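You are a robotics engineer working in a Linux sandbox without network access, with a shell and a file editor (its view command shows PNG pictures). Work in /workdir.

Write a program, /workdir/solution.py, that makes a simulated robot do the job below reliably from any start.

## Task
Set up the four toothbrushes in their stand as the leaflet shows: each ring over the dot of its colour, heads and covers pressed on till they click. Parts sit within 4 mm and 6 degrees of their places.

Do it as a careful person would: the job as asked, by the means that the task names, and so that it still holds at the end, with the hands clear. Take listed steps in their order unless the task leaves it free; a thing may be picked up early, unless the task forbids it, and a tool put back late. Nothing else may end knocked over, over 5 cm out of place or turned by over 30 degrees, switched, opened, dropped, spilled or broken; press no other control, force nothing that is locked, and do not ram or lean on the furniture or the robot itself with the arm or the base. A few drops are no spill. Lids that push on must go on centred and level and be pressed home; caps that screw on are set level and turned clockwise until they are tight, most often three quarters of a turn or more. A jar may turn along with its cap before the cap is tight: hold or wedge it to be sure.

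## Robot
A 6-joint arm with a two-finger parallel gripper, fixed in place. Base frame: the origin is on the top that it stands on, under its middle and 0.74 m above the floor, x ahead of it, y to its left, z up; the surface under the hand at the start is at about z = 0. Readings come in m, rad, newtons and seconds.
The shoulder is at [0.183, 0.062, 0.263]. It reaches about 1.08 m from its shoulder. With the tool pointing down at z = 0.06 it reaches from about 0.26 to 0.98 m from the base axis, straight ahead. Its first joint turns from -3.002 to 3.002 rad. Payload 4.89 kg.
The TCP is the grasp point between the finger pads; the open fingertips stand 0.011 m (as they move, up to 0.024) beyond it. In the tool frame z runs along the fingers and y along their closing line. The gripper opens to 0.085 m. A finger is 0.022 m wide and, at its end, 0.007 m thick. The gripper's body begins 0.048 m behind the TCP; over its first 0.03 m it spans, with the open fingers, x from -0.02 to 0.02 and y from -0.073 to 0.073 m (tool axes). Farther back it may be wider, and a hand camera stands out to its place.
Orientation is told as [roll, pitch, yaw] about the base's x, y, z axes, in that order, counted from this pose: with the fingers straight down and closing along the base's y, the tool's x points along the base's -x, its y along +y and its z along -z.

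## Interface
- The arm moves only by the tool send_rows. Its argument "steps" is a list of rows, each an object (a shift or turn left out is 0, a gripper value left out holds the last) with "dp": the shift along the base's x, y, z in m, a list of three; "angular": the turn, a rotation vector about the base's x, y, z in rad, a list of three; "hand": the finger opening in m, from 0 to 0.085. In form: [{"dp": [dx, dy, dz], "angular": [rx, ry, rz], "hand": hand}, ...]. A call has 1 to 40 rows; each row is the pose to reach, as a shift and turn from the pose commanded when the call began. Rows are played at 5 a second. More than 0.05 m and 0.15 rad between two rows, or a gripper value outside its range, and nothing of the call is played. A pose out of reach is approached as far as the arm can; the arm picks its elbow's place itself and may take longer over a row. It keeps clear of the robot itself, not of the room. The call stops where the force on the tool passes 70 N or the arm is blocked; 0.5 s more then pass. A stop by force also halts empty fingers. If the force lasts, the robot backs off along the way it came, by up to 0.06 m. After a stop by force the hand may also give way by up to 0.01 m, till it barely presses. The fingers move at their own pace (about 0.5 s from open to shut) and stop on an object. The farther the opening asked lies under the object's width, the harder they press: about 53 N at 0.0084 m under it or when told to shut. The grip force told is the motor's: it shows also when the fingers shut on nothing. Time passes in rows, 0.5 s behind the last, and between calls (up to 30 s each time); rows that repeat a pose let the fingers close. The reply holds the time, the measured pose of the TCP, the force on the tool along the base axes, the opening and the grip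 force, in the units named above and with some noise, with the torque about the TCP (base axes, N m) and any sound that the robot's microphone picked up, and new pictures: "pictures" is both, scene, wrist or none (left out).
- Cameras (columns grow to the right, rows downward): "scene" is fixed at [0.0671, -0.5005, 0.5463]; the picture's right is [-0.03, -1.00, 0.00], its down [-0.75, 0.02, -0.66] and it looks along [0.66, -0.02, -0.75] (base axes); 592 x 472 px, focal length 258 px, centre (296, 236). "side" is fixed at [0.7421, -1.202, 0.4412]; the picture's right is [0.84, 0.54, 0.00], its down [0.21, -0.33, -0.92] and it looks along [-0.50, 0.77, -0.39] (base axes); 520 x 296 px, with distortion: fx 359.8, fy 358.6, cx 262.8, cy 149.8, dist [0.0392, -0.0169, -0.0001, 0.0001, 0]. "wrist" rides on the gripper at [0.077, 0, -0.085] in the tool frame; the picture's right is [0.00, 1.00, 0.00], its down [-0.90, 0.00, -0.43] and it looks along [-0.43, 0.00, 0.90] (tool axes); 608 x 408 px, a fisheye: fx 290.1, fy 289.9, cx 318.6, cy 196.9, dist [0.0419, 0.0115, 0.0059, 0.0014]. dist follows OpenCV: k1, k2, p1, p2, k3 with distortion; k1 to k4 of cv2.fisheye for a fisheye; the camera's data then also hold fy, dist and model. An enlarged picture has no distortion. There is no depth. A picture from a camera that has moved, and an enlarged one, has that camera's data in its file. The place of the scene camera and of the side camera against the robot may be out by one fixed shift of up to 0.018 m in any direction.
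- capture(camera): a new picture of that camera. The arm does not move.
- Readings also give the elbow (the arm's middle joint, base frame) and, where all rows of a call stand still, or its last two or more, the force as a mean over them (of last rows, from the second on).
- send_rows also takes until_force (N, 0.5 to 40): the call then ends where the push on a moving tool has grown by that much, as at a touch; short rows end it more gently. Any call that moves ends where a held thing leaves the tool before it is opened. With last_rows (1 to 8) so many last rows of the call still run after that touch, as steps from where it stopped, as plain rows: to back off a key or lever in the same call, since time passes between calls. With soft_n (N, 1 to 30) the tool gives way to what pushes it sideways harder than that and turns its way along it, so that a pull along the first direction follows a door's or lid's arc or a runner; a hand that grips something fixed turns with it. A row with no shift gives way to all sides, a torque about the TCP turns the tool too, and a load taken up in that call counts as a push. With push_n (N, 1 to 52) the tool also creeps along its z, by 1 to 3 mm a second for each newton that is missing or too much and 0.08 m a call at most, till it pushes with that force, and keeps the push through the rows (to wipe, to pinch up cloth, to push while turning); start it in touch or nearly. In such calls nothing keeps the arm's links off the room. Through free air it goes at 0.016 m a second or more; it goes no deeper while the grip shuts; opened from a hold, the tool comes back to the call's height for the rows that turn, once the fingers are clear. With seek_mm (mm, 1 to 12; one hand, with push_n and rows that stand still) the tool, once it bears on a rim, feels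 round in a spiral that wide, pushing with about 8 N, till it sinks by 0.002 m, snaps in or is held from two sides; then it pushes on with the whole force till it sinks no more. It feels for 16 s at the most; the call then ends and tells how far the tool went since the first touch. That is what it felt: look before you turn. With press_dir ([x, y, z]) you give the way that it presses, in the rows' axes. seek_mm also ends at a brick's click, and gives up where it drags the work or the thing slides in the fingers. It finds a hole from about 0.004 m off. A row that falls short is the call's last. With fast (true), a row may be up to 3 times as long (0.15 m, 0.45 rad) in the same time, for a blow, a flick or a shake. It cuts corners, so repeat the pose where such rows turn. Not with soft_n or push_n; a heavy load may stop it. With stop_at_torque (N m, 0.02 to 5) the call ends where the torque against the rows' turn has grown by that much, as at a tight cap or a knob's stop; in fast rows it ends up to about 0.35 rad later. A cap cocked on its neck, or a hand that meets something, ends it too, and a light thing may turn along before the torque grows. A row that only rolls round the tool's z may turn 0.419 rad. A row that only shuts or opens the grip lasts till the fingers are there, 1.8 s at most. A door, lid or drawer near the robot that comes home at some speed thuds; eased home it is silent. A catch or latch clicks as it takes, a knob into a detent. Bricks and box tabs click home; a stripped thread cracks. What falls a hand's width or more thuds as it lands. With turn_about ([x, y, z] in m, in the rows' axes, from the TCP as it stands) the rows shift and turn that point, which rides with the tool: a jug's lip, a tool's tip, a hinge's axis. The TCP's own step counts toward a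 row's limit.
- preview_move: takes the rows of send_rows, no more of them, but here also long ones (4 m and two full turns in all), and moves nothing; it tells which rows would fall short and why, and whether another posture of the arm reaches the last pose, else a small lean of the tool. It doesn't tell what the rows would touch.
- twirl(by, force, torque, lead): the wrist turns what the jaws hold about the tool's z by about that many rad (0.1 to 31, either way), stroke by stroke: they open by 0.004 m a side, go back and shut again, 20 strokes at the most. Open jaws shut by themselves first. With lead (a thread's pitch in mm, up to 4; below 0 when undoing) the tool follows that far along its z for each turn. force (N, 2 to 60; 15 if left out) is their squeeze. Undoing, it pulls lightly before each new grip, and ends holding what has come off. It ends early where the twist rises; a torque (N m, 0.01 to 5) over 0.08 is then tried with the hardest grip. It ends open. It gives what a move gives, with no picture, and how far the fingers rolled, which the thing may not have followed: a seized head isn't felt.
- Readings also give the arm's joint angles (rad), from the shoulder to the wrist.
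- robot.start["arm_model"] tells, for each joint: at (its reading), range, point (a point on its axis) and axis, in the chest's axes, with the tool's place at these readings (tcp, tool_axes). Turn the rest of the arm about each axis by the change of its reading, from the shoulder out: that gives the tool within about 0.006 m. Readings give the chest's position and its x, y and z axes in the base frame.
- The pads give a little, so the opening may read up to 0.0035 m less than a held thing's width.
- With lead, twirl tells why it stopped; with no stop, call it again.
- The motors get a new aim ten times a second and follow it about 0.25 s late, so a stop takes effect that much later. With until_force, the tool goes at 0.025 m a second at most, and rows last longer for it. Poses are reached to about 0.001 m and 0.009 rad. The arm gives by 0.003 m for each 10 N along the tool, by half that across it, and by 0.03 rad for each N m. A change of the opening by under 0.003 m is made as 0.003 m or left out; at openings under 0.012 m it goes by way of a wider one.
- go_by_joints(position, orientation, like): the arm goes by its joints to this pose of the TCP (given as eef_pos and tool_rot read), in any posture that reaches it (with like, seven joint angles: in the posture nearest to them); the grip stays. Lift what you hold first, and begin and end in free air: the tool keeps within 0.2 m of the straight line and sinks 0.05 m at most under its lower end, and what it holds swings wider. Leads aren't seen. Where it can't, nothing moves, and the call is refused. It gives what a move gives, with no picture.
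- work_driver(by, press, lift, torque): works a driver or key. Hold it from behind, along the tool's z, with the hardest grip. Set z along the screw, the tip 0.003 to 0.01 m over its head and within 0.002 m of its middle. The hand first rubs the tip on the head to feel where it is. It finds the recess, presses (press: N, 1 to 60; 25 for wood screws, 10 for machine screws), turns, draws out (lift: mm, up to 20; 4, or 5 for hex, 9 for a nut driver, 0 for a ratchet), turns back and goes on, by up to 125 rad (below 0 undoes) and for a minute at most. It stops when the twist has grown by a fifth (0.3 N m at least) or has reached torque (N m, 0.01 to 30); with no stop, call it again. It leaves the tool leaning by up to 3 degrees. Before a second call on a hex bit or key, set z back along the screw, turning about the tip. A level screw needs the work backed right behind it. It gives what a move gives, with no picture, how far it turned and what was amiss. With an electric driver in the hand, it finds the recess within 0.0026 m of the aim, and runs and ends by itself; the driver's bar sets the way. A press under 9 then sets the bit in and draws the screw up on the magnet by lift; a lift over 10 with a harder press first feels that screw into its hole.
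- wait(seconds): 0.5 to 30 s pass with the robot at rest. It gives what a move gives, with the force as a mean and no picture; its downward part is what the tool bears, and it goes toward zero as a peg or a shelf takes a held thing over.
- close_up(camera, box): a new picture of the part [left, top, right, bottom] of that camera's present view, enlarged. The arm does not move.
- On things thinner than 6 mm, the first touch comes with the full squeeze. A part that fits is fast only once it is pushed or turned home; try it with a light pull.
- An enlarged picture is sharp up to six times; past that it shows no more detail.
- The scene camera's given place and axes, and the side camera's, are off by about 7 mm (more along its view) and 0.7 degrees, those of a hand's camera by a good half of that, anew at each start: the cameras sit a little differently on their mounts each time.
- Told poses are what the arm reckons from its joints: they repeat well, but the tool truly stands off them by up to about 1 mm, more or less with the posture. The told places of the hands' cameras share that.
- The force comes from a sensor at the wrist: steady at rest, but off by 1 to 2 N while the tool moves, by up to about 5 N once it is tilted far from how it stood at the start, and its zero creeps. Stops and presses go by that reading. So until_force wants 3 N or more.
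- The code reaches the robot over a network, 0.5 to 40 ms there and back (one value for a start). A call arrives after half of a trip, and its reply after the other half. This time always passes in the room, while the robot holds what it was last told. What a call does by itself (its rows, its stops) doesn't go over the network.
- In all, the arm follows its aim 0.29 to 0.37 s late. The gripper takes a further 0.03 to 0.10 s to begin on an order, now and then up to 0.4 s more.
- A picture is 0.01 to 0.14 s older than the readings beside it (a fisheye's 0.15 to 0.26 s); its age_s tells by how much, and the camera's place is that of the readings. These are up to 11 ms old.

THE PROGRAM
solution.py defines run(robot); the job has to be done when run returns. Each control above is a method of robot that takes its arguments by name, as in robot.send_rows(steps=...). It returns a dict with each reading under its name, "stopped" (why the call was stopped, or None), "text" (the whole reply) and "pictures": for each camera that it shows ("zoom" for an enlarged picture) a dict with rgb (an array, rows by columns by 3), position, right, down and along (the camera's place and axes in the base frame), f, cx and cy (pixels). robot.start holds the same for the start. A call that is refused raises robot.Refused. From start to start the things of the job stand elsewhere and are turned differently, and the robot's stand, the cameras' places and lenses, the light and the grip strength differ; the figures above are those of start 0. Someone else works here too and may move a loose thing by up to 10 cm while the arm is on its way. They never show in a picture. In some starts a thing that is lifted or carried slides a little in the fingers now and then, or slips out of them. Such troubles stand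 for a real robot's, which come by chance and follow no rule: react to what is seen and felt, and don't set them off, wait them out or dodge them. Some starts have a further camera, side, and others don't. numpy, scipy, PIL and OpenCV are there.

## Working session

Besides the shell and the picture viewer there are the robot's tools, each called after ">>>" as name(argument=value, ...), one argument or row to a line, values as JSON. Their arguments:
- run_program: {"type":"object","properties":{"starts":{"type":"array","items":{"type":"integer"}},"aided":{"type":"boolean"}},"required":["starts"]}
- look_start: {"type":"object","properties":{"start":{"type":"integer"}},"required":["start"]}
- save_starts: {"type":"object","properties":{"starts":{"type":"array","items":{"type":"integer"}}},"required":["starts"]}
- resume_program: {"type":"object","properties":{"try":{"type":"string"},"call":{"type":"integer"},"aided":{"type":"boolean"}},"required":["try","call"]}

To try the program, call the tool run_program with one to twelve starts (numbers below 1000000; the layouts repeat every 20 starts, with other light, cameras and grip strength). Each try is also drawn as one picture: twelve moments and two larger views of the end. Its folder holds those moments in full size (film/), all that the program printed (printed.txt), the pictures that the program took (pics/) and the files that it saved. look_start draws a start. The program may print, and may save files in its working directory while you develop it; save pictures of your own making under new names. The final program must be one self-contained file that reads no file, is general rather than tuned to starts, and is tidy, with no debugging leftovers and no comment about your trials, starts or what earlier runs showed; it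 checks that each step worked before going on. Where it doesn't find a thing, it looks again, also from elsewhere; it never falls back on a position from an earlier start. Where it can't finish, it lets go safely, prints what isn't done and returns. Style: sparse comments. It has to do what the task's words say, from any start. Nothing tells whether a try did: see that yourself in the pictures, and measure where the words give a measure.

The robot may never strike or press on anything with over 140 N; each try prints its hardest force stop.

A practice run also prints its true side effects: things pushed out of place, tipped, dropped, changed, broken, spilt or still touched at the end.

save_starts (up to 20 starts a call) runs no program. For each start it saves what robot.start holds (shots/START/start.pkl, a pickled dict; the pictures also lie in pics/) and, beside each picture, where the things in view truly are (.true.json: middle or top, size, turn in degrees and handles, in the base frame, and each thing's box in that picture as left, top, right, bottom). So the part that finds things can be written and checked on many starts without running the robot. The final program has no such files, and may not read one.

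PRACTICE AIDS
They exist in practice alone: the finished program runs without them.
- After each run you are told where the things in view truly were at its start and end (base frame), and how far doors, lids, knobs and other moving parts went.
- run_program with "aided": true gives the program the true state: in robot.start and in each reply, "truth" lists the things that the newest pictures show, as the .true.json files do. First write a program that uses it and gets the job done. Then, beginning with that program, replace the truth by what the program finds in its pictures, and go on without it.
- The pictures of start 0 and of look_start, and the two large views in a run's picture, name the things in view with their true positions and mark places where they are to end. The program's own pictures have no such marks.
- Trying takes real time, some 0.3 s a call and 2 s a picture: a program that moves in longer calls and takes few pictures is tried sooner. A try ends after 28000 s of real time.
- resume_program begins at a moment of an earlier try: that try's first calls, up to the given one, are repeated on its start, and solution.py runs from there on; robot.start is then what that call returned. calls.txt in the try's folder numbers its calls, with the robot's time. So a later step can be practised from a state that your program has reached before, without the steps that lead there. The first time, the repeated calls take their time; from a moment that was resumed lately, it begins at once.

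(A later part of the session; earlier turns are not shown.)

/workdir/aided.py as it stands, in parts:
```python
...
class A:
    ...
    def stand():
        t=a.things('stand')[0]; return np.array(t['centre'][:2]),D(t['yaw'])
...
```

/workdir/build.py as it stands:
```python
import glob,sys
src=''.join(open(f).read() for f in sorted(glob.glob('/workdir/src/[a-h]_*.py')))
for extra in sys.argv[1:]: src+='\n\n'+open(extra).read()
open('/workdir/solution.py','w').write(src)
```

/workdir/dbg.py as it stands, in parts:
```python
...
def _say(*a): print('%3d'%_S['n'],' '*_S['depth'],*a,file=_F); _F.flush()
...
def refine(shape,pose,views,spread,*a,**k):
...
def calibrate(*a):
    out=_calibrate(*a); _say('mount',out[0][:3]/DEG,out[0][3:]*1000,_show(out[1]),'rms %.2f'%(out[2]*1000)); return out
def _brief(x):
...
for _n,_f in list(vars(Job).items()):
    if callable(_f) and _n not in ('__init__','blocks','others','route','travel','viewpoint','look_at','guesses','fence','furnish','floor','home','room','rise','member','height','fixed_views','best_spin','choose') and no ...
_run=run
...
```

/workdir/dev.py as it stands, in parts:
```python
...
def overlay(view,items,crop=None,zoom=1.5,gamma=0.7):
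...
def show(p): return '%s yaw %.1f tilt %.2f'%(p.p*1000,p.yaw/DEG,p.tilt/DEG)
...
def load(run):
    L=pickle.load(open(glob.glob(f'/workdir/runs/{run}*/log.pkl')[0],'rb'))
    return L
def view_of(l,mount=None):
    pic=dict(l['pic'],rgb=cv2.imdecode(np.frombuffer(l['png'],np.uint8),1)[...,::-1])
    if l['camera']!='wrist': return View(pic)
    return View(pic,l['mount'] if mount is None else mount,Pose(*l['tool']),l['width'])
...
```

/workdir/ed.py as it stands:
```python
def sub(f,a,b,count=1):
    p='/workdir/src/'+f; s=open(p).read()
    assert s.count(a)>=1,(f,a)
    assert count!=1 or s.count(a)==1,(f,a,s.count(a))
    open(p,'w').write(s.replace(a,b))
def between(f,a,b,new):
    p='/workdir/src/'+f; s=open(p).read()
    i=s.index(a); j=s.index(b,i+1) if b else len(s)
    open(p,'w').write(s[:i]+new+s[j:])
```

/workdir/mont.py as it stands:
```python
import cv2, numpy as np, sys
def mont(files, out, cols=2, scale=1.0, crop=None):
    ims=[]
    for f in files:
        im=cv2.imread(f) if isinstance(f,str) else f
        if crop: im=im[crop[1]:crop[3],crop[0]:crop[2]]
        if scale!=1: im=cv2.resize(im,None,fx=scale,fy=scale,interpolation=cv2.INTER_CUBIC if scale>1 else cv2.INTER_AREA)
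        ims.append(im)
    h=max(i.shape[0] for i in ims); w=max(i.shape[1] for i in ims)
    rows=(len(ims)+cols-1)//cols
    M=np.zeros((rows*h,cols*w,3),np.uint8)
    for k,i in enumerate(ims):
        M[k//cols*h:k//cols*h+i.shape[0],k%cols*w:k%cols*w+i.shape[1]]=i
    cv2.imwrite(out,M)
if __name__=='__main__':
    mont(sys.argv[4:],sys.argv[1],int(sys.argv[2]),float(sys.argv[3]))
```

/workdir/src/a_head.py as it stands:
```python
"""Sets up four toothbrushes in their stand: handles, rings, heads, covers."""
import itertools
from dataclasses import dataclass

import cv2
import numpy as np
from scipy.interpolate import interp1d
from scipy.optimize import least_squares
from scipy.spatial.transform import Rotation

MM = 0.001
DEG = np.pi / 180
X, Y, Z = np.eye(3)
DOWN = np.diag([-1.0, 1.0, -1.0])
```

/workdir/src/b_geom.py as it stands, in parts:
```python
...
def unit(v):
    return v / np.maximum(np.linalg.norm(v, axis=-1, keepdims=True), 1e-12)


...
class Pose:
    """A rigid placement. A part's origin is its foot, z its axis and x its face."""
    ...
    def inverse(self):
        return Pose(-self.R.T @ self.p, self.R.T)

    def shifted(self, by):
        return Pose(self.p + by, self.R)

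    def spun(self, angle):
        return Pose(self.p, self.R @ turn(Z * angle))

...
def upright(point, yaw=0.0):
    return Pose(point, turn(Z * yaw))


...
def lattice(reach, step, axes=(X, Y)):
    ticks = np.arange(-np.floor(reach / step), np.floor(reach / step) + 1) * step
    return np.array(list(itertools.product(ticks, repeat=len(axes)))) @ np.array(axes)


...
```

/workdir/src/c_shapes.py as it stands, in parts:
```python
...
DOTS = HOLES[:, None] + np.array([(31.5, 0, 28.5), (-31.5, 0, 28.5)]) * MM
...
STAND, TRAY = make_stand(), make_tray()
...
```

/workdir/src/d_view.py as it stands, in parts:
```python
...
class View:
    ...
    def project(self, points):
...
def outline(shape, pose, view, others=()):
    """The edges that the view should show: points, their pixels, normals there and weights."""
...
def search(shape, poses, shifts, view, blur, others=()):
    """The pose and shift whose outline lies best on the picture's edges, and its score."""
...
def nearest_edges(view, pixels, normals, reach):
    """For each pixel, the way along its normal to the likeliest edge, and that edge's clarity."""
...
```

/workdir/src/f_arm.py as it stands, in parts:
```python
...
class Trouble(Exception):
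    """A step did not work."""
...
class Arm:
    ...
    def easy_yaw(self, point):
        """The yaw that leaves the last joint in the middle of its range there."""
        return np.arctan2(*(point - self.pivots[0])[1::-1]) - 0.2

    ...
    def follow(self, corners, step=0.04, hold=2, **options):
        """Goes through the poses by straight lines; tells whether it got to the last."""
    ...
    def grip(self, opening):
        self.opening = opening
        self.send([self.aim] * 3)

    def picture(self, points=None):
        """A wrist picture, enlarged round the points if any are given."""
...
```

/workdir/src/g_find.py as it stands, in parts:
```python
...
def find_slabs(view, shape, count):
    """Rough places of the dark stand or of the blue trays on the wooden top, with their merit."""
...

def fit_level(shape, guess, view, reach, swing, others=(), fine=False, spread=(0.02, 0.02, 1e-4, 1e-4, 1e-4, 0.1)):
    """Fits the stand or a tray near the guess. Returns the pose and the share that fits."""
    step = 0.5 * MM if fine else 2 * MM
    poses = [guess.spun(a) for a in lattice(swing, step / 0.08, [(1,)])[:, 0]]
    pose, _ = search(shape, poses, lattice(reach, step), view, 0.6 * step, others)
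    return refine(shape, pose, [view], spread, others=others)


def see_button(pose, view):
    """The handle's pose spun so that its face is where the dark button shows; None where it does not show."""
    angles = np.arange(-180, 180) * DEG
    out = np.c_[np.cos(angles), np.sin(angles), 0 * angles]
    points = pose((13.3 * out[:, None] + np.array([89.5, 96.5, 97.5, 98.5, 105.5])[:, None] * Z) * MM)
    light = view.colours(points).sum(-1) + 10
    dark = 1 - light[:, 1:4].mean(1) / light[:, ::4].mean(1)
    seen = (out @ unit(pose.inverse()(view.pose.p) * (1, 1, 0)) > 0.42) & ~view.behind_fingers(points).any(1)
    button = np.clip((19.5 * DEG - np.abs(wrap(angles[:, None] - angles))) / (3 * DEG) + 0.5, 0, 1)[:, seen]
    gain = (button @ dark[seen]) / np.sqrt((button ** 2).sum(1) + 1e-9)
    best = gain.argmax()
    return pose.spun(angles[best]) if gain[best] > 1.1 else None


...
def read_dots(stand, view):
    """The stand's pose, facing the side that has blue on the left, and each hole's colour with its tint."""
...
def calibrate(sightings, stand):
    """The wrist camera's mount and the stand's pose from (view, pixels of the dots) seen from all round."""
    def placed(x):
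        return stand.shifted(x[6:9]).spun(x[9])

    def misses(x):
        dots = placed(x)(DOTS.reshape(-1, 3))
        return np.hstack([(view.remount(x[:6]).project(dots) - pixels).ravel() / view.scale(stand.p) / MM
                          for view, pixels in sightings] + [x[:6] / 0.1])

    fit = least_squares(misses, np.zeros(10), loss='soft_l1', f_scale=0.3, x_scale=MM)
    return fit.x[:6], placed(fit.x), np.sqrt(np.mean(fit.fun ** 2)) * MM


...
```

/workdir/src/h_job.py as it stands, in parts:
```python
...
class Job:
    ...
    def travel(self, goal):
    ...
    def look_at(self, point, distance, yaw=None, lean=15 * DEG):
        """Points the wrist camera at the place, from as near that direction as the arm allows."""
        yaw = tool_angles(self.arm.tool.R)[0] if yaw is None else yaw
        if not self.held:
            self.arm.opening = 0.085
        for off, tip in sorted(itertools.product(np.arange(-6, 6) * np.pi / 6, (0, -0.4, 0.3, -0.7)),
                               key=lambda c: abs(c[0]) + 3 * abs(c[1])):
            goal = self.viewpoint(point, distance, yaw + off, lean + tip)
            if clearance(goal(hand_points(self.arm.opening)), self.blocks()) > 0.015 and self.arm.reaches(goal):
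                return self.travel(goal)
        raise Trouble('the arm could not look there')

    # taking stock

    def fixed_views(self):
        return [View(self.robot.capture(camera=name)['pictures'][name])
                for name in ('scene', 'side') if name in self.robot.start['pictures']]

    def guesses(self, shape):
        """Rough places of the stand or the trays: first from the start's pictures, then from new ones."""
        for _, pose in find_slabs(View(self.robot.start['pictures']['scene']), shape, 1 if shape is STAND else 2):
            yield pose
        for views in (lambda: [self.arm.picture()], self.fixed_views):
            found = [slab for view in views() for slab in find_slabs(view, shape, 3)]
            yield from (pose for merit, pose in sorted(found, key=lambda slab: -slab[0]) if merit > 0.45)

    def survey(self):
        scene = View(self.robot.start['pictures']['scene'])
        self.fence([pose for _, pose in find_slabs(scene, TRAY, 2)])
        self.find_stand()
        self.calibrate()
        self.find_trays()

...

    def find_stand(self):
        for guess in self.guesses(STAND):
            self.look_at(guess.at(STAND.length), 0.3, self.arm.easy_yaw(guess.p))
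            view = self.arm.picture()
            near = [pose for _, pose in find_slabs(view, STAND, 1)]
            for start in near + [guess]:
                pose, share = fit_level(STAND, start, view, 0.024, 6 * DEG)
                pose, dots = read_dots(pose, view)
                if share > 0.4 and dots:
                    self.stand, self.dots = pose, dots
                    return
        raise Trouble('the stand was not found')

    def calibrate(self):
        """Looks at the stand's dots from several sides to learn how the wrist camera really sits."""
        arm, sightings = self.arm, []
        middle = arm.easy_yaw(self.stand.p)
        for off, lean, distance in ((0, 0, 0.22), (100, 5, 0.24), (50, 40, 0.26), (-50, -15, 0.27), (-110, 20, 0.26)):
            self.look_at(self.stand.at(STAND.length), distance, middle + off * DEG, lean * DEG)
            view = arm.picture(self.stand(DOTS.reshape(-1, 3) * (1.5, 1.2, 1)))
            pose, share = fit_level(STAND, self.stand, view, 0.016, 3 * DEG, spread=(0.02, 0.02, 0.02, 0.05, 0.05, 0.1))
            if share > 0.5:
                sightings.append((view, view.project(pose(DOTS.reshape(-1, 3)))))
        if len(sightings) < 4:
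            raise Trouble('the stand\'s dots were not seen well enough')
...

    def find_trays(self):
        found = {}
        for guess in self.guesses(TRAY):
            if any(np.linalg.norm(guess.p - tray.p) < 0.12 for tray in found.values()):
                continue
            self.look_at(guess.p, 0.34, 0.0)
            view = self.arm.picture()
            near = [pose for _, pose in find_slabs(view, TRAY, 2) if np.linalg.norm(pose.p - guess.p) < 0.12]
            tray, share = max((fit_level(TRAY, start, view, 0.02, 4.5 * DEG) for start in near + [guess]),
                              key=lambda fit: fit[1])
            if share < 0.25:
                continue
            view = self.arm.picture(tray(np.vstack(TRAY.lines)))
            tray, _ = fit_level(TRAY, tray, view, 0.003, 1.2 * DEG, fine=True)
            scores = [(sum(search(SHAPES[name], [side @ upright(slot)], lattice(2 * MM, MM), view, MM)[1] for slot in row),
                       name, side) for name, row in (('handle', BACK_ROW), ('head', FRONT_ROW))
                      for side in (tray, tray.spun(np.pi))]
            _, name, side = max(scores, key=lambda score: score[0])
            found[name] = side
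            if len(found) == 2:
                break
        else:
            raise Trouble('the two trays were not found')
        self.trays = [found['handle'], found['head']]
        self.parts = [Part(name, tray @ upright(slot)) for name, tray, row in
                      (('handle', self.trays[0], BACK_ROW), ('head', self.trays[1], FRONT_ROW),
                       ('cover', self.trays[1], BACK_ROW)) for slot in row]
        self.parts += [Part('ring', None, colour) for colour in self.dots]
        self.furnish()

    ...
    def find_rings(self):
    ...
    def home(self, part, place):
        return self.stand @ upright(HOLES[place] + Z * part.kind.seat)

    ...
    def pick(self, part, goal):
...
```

View /workdir/v/a.png

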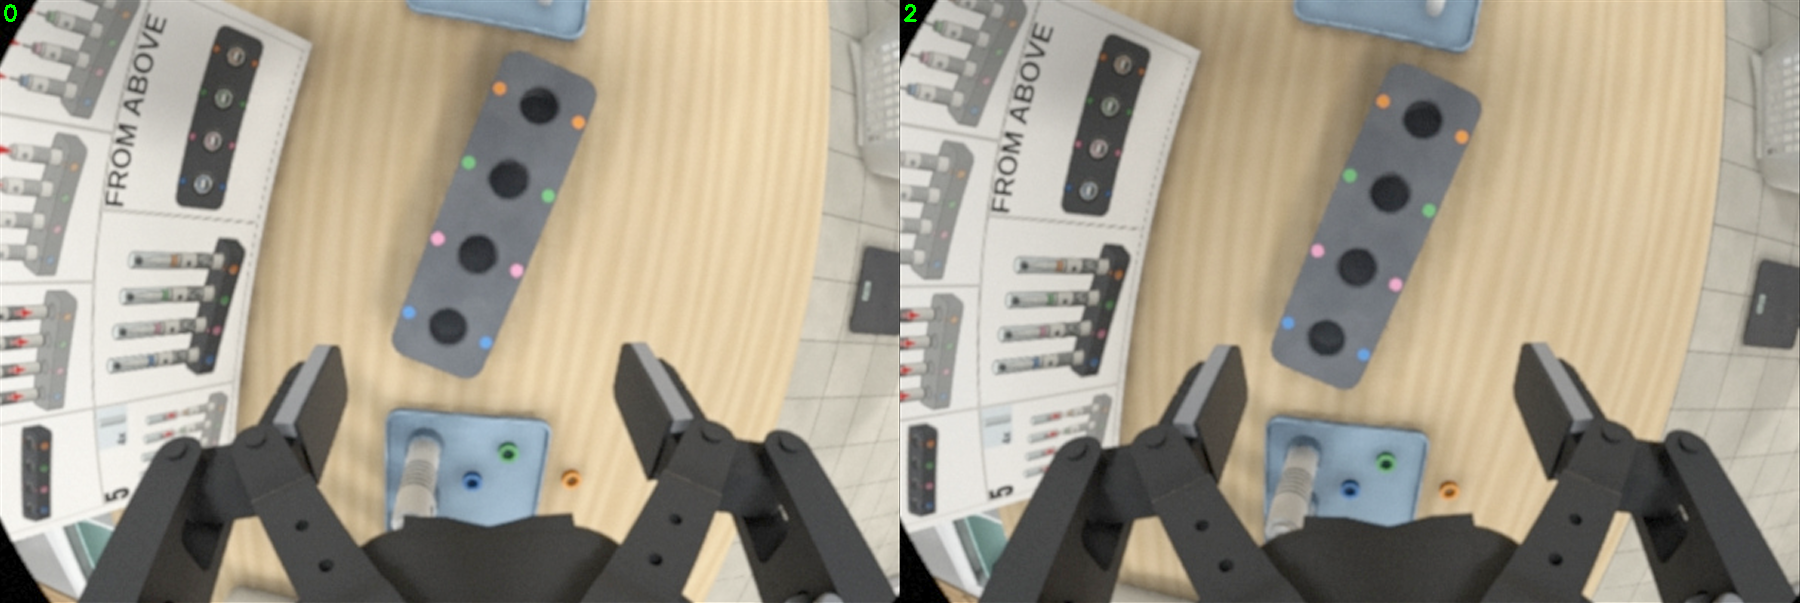

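```bash
cd /workdir && cat > t4.py <<'E'
from dev import *
L=load('019_start1')
v=view_of(L[0]); g=upright((0.239,-0.54,0),-17.5*DEG)
ims=[]
for spread in ((0.02, 0.02, 1e-4, 1e-4, 1e-4, 0.1),(0.02, 0.02, 0.02, 0.05, 0.05, 0.1)):
    p,s=fit_level(STAND,g,v,0.01,3*DEG,spread=spread); print(show(p),s,[x[1] for x in v.slopes.values()])
    pts,pix,n,w=outline(STAND,p,v); way,cl=nearest_edges(v,pix,n,1.0); print(way.reshape(8,-1).round(1)[:3]); print(cl.reshape(8,-1).mean(1))
    ims.append(overlay(v,[(STAND,p)],900))
mont(ims,'v/a.png',2)
E
python3 t4.py
```

```text
[ 239.17 -539.82   -0.  ] yaw -17.2 tilt 0.00 0.23569584359867962 [np.float32(0.13419823), np.float32(0.112625554)]
[[ 1.6 -1.8 -1.2 -1.6 -1.7  0.4 -1.6 -0.4  0.5  0.5  0.7  0.8 -0.2 -1.9 -2.  -2.  -2.  -2.  -2.  -2.  -2.  -1.  -0. ]
 [-0.4 -0.5 -1.2 -1.5 -2.   0.3 -2.  -1.8 -1.8 -2.  -1.9 -1.8  0.6 -0.6 -2.  -2.  -2.  -2.  -2.  -2.  -2.  -1.9 -0.9]
 [ 1.8 -1.8 -1.9 -2.  -1.7 -0.6  0.3  0.5  0.4  0.3 -0.8 -0.4 -0.6 -1.8 -2.  -2.  -2.  -2.  -2.  -1.4 -0.6  0.4  1.2]]
[0.18 0.15 0.24 0.29 0.41 0.86 0.24 0.27]
[ 238.85 -538.03  -14.28] yaw -16.7 tilt 0.47 0.898587843750246 [np.float32(0.13419823), np.float32(0.112625554)]
[[ 0.  -0.3  0.1  0.2 -0.2 -0.  -0.1 -0.  -0.   0.2 -0.1  0.1 -0.  -0.2 -0.2  0.2 -0.3 -0.2  0.4  0.1  0.1 -0.2 -0. ]
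 [-0.4 -0.   0.  -0.1 -0.1 -0.2  0.3 -0.2 -0.1  0.6  0.1  0.3 -0.2  0.   0.  -0.3  0.1  0.3 -0.   0.1  0.  -0.3 -0.1]
 [ 0.1 -0.2 -0.6 -0.4  0.   0.2  0.7  0.6  0.9  0.9  0.   0.2 -0.2  0.2 -0.3 -0.2 -0.4 -0.1  0.1 -0.1  0.2  0.2 -0.1]]
[0.88 0.89 0.94 0.94 0.84 0.86 0.91 0.92]
```

View /workdir/v/a.png

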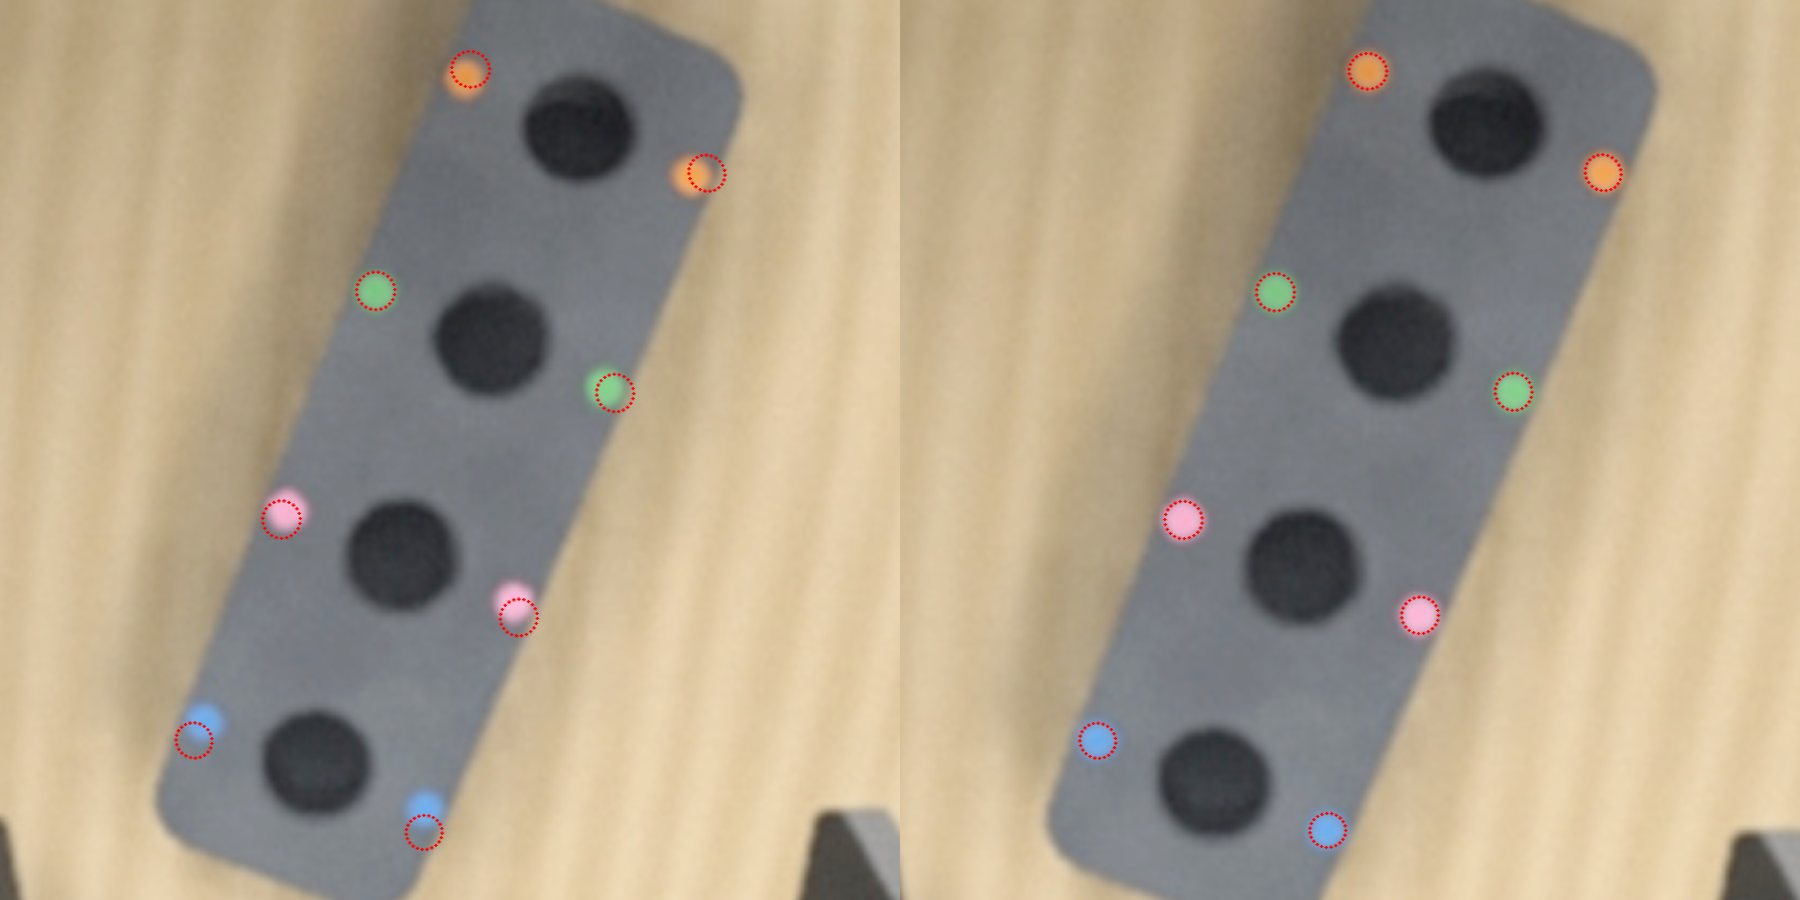

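```bash
cd /workdir && cat > e1.py <<'E'
from ed import *
between('g_find.py','def fit_level','def see_button','''def fit_level(shape, guess, view, reach, swing, others=(), step=2 * MM):
    """Fits the stand or a tray near the guess. Returns the pose and the share that fits."""
    poses = [guess.spun(a) for a in lattice(swing, step / 0.08, [(1,)])[:, 0]]
    pose, _ = search(shape, poses, lattice(reach, step), view, 0.6 * step, others)
    return refine(shape, pose, [view], (0.02, 0.02, 1e-4, 1e-4, 1e-4, 0.1), others=others)


def fit_dots(guess, view, reach, swing):
    """Fits the stand's dots freely, as a camera that sits wrongly would show them."""
    ray = unit(guess.p - view.pose.p)
    poses = [guess.spun(a).shifted(ray * depth) for a in lattice(swing, 1.5 * DEG, [(1,)])[:, 0]
             for depth in np.arange(-24, 25, 8) * MM]
    pose, _ = search(STAND, poses, lattice(reach, 2 * MM), view, 1.2 * MM)
    return refine(STAND, pose, [view], (0.02, 0.02, 0.02, 0.05, 0.05, 0.1))


''')
sub('g_find.py',"for view, pixels in sightings] + [x[:6] / 0.1])","for view, pixels in sightings] + [x[:3] / 0.03, x[3:6] / 0.03])")
sub('g_find.py',"return fit.x[:6], placed(fit.x), np.sqrt(np.mean(fit.fun ** 2)) * MM","return fit.x[:6], placed(fit.x)")
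sub('h_job.py',"fine=True)","step=0.5 * MM)")
between('h_job.py','    def find_stand','    def find_trays','''    def find_stand(self):
        for guess in self.guesses(STAND):
            view = self.overview(guess.at(STAND.length), self.arm.easy_yaw(guess.p))
            for start in [pose for _, pose in find_slabs(view, STAND, 1)] + [guess]:
                pose, share = fit_dots(start, view, 0.024, 6 * DEG)
                pose, dots = read_dots(pose, view)
                if share > 0.45 and dots:
                    return upright(pose.p * (1, 1, 0), pose.yaw), dots
        raise Trouble('the stand was not found')

    def calibrate(self):
        """Looks at the stand's dots from several sides to learn how the wrist camera really sits."""
        arm, sightings = self.arm, []
        middle = arm.easy_yaw(self.stand.p)
        for off, lean, distance in ((0, 0, 0.2), (100, 5, 0.24), (50, 40, 0.26), (-50, -15, 0.29), (-110, 20, 0.26)):
            self.look_at(self.stand.at(STAND.length), distance, middle + off * DEG, lean * DEG)
            view = arm.picture(self.stand(DOTS.reshape(-1, 3) * (1.5, 1.25, 1)))
            pose, share = fit_dots(self.stand, view, 0.02, 3 * DEG)
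            if share < 0.5:
                raise Trouble('the stand is not where it was')
            sightings.append((view, view.project(pose(DOTS.reshape(-1, 3)))))
            arm.mount, self.stand = calibrate(sightings, self.stand)

''')
sub('h_job.py',"        self.find_stand()\n","        self.stand, self.dots = self.find_stand()\n")
sub('h_job.py',"""        raise Trouble('the arm could not look there')
""","""        raise Trouble('the arm could not look there')

    def overview(self, point, yaw=0.0, distance=0.32):
        \"\"\"A whole picture from over the place or, where the arm cannot get there, from where it is.\"\"\"
        with suppress(Trouble):
            self.look_at(point, distance, yaw)
        return self.arm.picture()
""")
sub('a_head.py',"from dataclasses","from contextlib import suppress\nfrom dataclasses")
sub('h_job.py',"""            self.look_at(guess.p, 0.34, 0.0)
            view = self.arm.picture()
""","""            view = self.overview(guess.p)
""")
sub('h_job.py',"if merit > 0.45)","if merit > 0.45\n                        and 0.3 < np.linalg.norm(pose.p - self.arm.pivots[0] * (1, 1, 0)) < 1)")
E
python3 e1.py && sed -i "s/,'rms %.2f'%(out\[2\]\*1000))/)/; s/'look_at',/'look_at','overview',/" dbg.py && cat > x_drop.py <<'E'
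# ---- development: drops parts and photographs them
def _lying_truth(name):
    return [t for t in _S['truth'] if name in t['name']]
def _work(s):
    s.survey(); s.find_rings()
    rng=np.random.default_rng(int(abs(s.stand.p[0]*1e4)))
    spots=[s.trays[0]((0.05,0,0)),s.stand.p,s.trays[1]((0.05,0,0))]
    for p in spots: s.overview(p)
    for name in ('cover','head','ring','handle','cover','head','cover'):
        try:
            part=min([p for p in s.parts if p.name==name and p.pose and not hasattr(p,'gone')],key=lambda p:np.linalg.norm(p.pose.p-s.stand.p))
            part.gone=True
            s.pick(part,s.home(part,int(rng.integers(4))))
            t=rng.uniform(0.1,0.9); a=part.pose.p; b=s.stand.p
            at=a+(b-a)*t+X*rng.uniform(0,0.08); at[2]=0.17 if name!='handle' else 0.06
            s.arm.follow([s.arm.tool.shifted(Z*(at[2]-part.pose.p[2]))],hold=0)
            s.travel(Pose(at,(s.arm.tool@s.in_hand).R)@s.in_hand.inverse())
            _say('DROP',name,at*1000)
            s.held=None; part.pose=None; s.arm.grip(0.05)
            s.arm.follow([Pose([*s.arm.tool.p[:2],0.3],s.arm.tool.R)])
            s.overview(at*(1,1,0))
            T=[t for t in _lying_truth(name) if not any(p.pose and np.linalg.norm(p.pose.at(p.shape.length/2)-t['centre'])<0.01 for p in s.parts)]
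            _say('LOST',T)
            for t in T[-1:]:
                c=np.array(t['centre']); box=c+lattice(1,1,np.eye(3))*(0.6*part.shape.length,0.6*part.shape.length,0.01)
                for yaw,lean in ((0,25),(-1.2,-5)):
                    s.look_at(c,0.26,yaw,lean*DEG); s.arm.picture(box)
        except Trouble as e:
            _say('FAILED',e); s.held=None
            s.arm.follow([Pose([*s.arm.tool.p[:2],0.3],s.arm.tool.R)])
    for p in spots: s.overview(p); s.overview(p,-1.2)
Job.work=_work
E
python3 build.py dbg.py x_drop.py
```

```text
(no output)
```

>>> run_program(
  starts=[1,2,3,6],
  aided=true,
)

```text
start 1: the program ran to its end; ended at 295 s after 191 calls; force stops 0; side effects: none; picture: runs/020_start1/film.png
truly, at the start (base frame, m): toothbrush stand middle [0.238, -0.542, 0.018], turned 73.0 degrees; toothbrush handle middle [0.197, -0.93, 0.078], turned 90.0 degrees; blue marker ring middle [0.243, -0.785, 0.008], turned -2.0 degrees; toothbrush handle middle [0.197, -0.87, 0.078], turned 90.0 degrees; pink marker ring middle [0.273, -0.93, 0.008], turned 90.0 degrees; toothbrush handle middle [0.197, -0.81, 0.078], turned 90.0 degrees; green marker ring middle [0.273, -0.75, 0.008], turned 90.0 degrees; toothbrush handle middle [0.197, -0.75, 0.078], turned 90.0 degrees; orange marker ring middle [0.339, -0.781, 0.004], turned -108.0 degrees; sonic brush head middle [0.268, -0.352, 0.037], turned 84.0 degrees; travel cover middle [0.191, -0.343, 0.047], turned 84.0 degrees; sonic brush head middle [0.274, -0.292, 0.037], turned 84.0 degrees; travel cover middle [0.198, -0.284, 0.047], turned 84.0 degrees; sonic brush head middle [0.281, -0.232, 0.037], turned 84.0 degrees; travel cover middle [0.204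, -0.224, 0.047], turned 84.0 degrees; sonic brush head middle [0.287, -0.173, 0.037], turned 84.0 degrees
truly, at the end (base frame, m): toothbrush stand middle [0.238, -0.542, 0.018], turned 73.0 degrees; toothbrush handle middle [0.197, -0.93, 0.078], turned 90.0 degrees; blue marker ring middle [0.243, -0.785, 0.008], turned -2.0 degrees; toothbrush handle middle [0.197, -0.87, 0.078], turned 90.0 degrees; pink marker ring middle [0.273, -0.93, 0.008], turned 90.0 degrees; toothbrush handle middle [0.197, -0.81, 0.078], turned 90.0 degrees; green marker ring middle [0.261, -0.662, 0.004], turned 90.0 degrees; toothbrush handle middle [0.284, -0.588, 0.074], turned 90.0 degrees; orange marker ring middle [0.339, -0.781, 0.004], turned -108.0 degrees; sonic brush head middle [0.252, -0.478, 0.069], turned 82.0 degrees; travel cover middle [0.338, -0.511, 0.013], turned 73.0 degrees; sonic brush head middle [0.283, -0.463, 0.069], turned 83.0 degrees; travel cover middle [0.334, -0.401, 0.013], turned 97.0 degrees; sonic brush head middle [0.281, -0.232, 0.037], turned 84.0 degrees; travel cover middle [0.277, -0.363, 0.047], turned 77.0 degrees; sonic brush head middle [0.287, -0.172, 0.037], turned 84.0 degrees
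real 288 s, cpu 13 s, pictures 48

start 2: the program ran to its end; ended at 289 s after 149 calls; force stops 0; side effects: none; picture: runs/020_start2/film.png
truly, at the start (base frame, m): toothbrush stand middle [0.328, -0.578, 0.018], turned -4.0 degrees; toothbrush handle middle [0.297, -0.88, 0.078], turned 90.0 degrees; blue marker ring middle [0.393, -0.742, 0.008], turned 119.0 degrees; toothbrush handle middle [0.297, -0.82, 0.078], turned 90.0 degrees; pink marker ring middle [0.373, -0.88, 0.008], turned 90.0 degrees; toothbrush handle middle [0.297, -0.76, 0.078], turned 90.0 degrees; green marker ring middle [0.373, -0.7, 0.008], turned 90.0 degrees; toothbrush handle middle [0.297, -0.7, 0.078], turned 90.0 degrees; orange marker ring middle [0.373, -0.82, 0.008], turned 90.0 degrees; sonic brush head middle [0.374, -0.3, 0.037], turned 90.0 degrees; travel cover middle [0.297, -0.3, 0.047], turned 90.0 degrees; sonic brush head middle [0.374, -0.24, 0.037], turned 90.0 degrees; travel cover middle [0.297, -0.24, 0.047], turned 90.0 degrees; sonic brush head middle [0.374, -0.18, 0.037], turned 90.0 degrees; travel cover middle [0.297, -0.18, 0.047], turned 90.0 degrees; sonic brush head middle [0.374, -0.12, 0.037], turned 90.0 degrees
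truly, at the end (base frame, m): toothbrush stand middle [0.328, -0.578, 0.018], turned -4.0 degrees; toothbrush handle middle [0.297, -0.88, 0.078], turned 90.0 degrees; blue marker ring middle [0.393, -0.742, 0.008], turned 119.0 degrees; toothbrush handle middle [0.297, -0.82, 0.078], turned 90.0 degrees; pink marker ring middle [0.373, -0.88, 0.008], turned 90.0 degrees; toothbrush handle middle [0.297, -0.76, 0.078], turned 90.0 degrees; green marker ring middle [0.444, -0.666, 0.004], turned 39.0 degrees; toothbrush handle middle [0.338, -0.642, 0.074], turned 90.0 degrees; orange marker ring middle [0.373, -0.82, 0.008], turned 90.0 degrees; sonic brush head middle [0.402, -0.405, 0.033], turned 91.0 degrees; travel cover middle [0.325, -0.448, 0.043], turned 82.0 degrees; sonic brush head middle [0.409, -0.367, 0.033], turned 90.0 degrees; travel cover middle [0.364, -0.424, 0.043], turned 82.0 degrees; sonic brush head middle [0.374, -0.18, 0.037], turned 90.0 degrees; travel cover middle [0.365, -0.282, 0.047], turned 82.0 degrees; sonic brush head middle [0.374, -0.12, 0.037], turned 90.0 degrees
real 275 s, cpu 13 s, pictures 48

start 3: the program ran to its end; ended at 283 s after 149 calls; force stops 0; side effects: none; picture: runs/020_start3/film.png
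truly, at the start (base frame, m): toothbrush stand middle [0.357, -0.539, 0.018], turned 174.0 degrees; toothbrush handle middle [0.31, -0.85, 0.078], turned 97.0 degrees; blue marker ring middle [0.498, -0.742, 0.004], turned 157.0 degrees; toothbrush handle middle [0.302, -0.79, 0.078], turned 97.0 degrees; pink marker ring middle [0.385, -0.841, 0.008], turned 97.0 degrees; toothbrush handle middle [0.295, -0.731, 0.078], turned 97.0 degrees; green marker ring middle [0.363, -0.662, 0.008], turned 97.0 degrees; toothbrush handle middle [0.288, -0.671, 0.078], turned 97.0 degrees; orange marker ring middle [0.461, -0.805, 0.004], turned 15.0 degrees; sonic brush head middle [0.374, -0.3, 0.037], turned 90.0 degrees; travel cover middle [0.297, -0.3, 0.047], turned 90.0 degrees; sonic brush head middle [0.374, -0.24, 0.037], turned 90.0 degrees; travel cover middle [0.297, -0.24, 0.047], turned 90.0 degrees; sonic brush head middle [0.374, -0.18, 0.037], turned 90.0 degrees; travel cover middle [0.297, -0.18, 0.047], turned 90.0 degrees; sonic brush head middle [0.374, -0.12, 0.037], turned 90.0 degrees
truly, at the end (base frame, m): toothbrush stand middle [0.357, -0.539, 0.018], turned 174.0 degrees; toothbrush handle middle [0.31, -0.85, 0.078], turned 97.0 degrees; blue marker ring middle [0.498, -0.742, 0.004], turned 157.0 degrees; toothbrush handle middle [0.302, -0.79, 0.078], turned 97.0 degrees; pink marker ring middle [0.385, -0.841, 0.008], turned 97.0 degrees; toothbrush handle middle [0.295, -0.731, 0.078], turned 97.0 degrees; green marker ring middle [0.369, -0.593, 0.004], turned 96.0 degrees; toothbrush handle middle [0.332, -0.607, 0.074], turned 97.0 degrees; orange marker ring middle [0.461, -0.805, 0.004], turned 15.0 degrees; sonic brush head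 middle [0.432, -0.46, 0.033], turned 91.0 degrees; travel cover middle [0.321, -0.406, 0.013], turned 65.0 degrees; sonic brush head middle [0.385, -0.296, 0.037], turned 91.0 degrees; travel cover middle [0.308, -0.28, 0.047], turned 80.0 degrees; sonic brush head middle [0.374, -0.18, 0.037], turned 90.0 degrees; travel cover middle [0.361, -0.452, 0.043], turned 82.0 degrees; sonic brush head middle [0.374, -0.12, 0.037], turned 90.0 degrees
real 273 s, cpu 13 s, pictures 48

start 6: the program ran to its end; ended at 292 s after 149 calls; force stops 0; side effects: none; picture: runs/020_start6/film.png
truly, at the start (base frame, m): toothbrush stand middle [0.323, -0.565, 0.018], turned 133.0 degrees; toothbrush handle middle [0.297, -0.93, 0.078], turned 90.0 degrees; blue marker ring middle [0.355, -0.801, 0.008], turned 137.0 degrees; toothbrush handle middle [0.297, -0.87, 0.078], turned 90.0 degrees; pink marker ring middle [0.373, -0.93, 0.008], turned 90.0 degrees; toothbrush handle middle [0.297, -0.81, 0.078], turned 90.0 degrees; green marker ring middle [0.373, -0.75, 0.008], turned 90.0 degrees; toothbrush handle middle [0.297, -0.75, 0.078], turned 90.0 degrees; orange marker ring middle [0.451, -0.833, 0.004], turned -3.0 degrees; sonic brush head middle [0.374, -0.35, 0.037], turned 90.0 degrees; travel cover middle [0.297, -0.35, 0.047], turned 90.0 degrees; sonic brush head middle [0.374, -0.29, 0.037], turned 90.0 degrees; travel cover middle [0.297, -0.29, 0.047], turned 90.0 degrees; sonic brush head middle [0.374, -0.23, 0.037], turned 90.0 degrees; travel cover middle [0.297, -0.23, 0.047], turned 90.0 degrees; sonic brush head middle [0.374, -0.17, 0.037], turned 90.0 degrees
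truly, at the end (base frame, m): toothbrush stand middle [0.323, -0.565, 0.018], turned 133.0 degrees; toothbrush handle middle [0.297, -0.93, 0.078], turned 90.0 degrees; blue marker ring middle [0.355, -0.801, 0.008], turned 137.0 degrees; toothbrush handle middle [0.297, -0.87, 0.078], turned 90.0 degrees; pink marker ring middle [0.373, -0.93, 0.008], turned 90.0 degrees; toothbrush handle middle [0.297, -0.81, 0.078], turned 90.0 degrees; green marker ring middle [0.399, -0.691, 0.004], turned 90.0 degrees; toothbrush handle middle [0.125, -0.667, 0.014], turned 173.0 degrees; orange marker ring middle [0.451, -0.833, 0.004], turned -3.0 degrees; sonic brush head middle [0.389, -0.436, 0.033], turned 91.0 degrees; travel cover middle [0.643, -0.522, 0.013], turned 145.0 degrees; sonic brush head middle [0.366, -0.344, 0.037], turned 90.0 degrees; travel cover middle [0.325, -0.326, 0.047], turned 81.0 degrees; sonic brush head middle [0.374, -0.23, 0.037], turned 90.0 degrees; travel cover middle [0.341, -0.444, 0.043], turned 83.0 degrees; sonic brush head middle [0.374, -0.17, 0.037], turned 90.0 degrees
real 280 s, cpu 13 s, pictures 48
```

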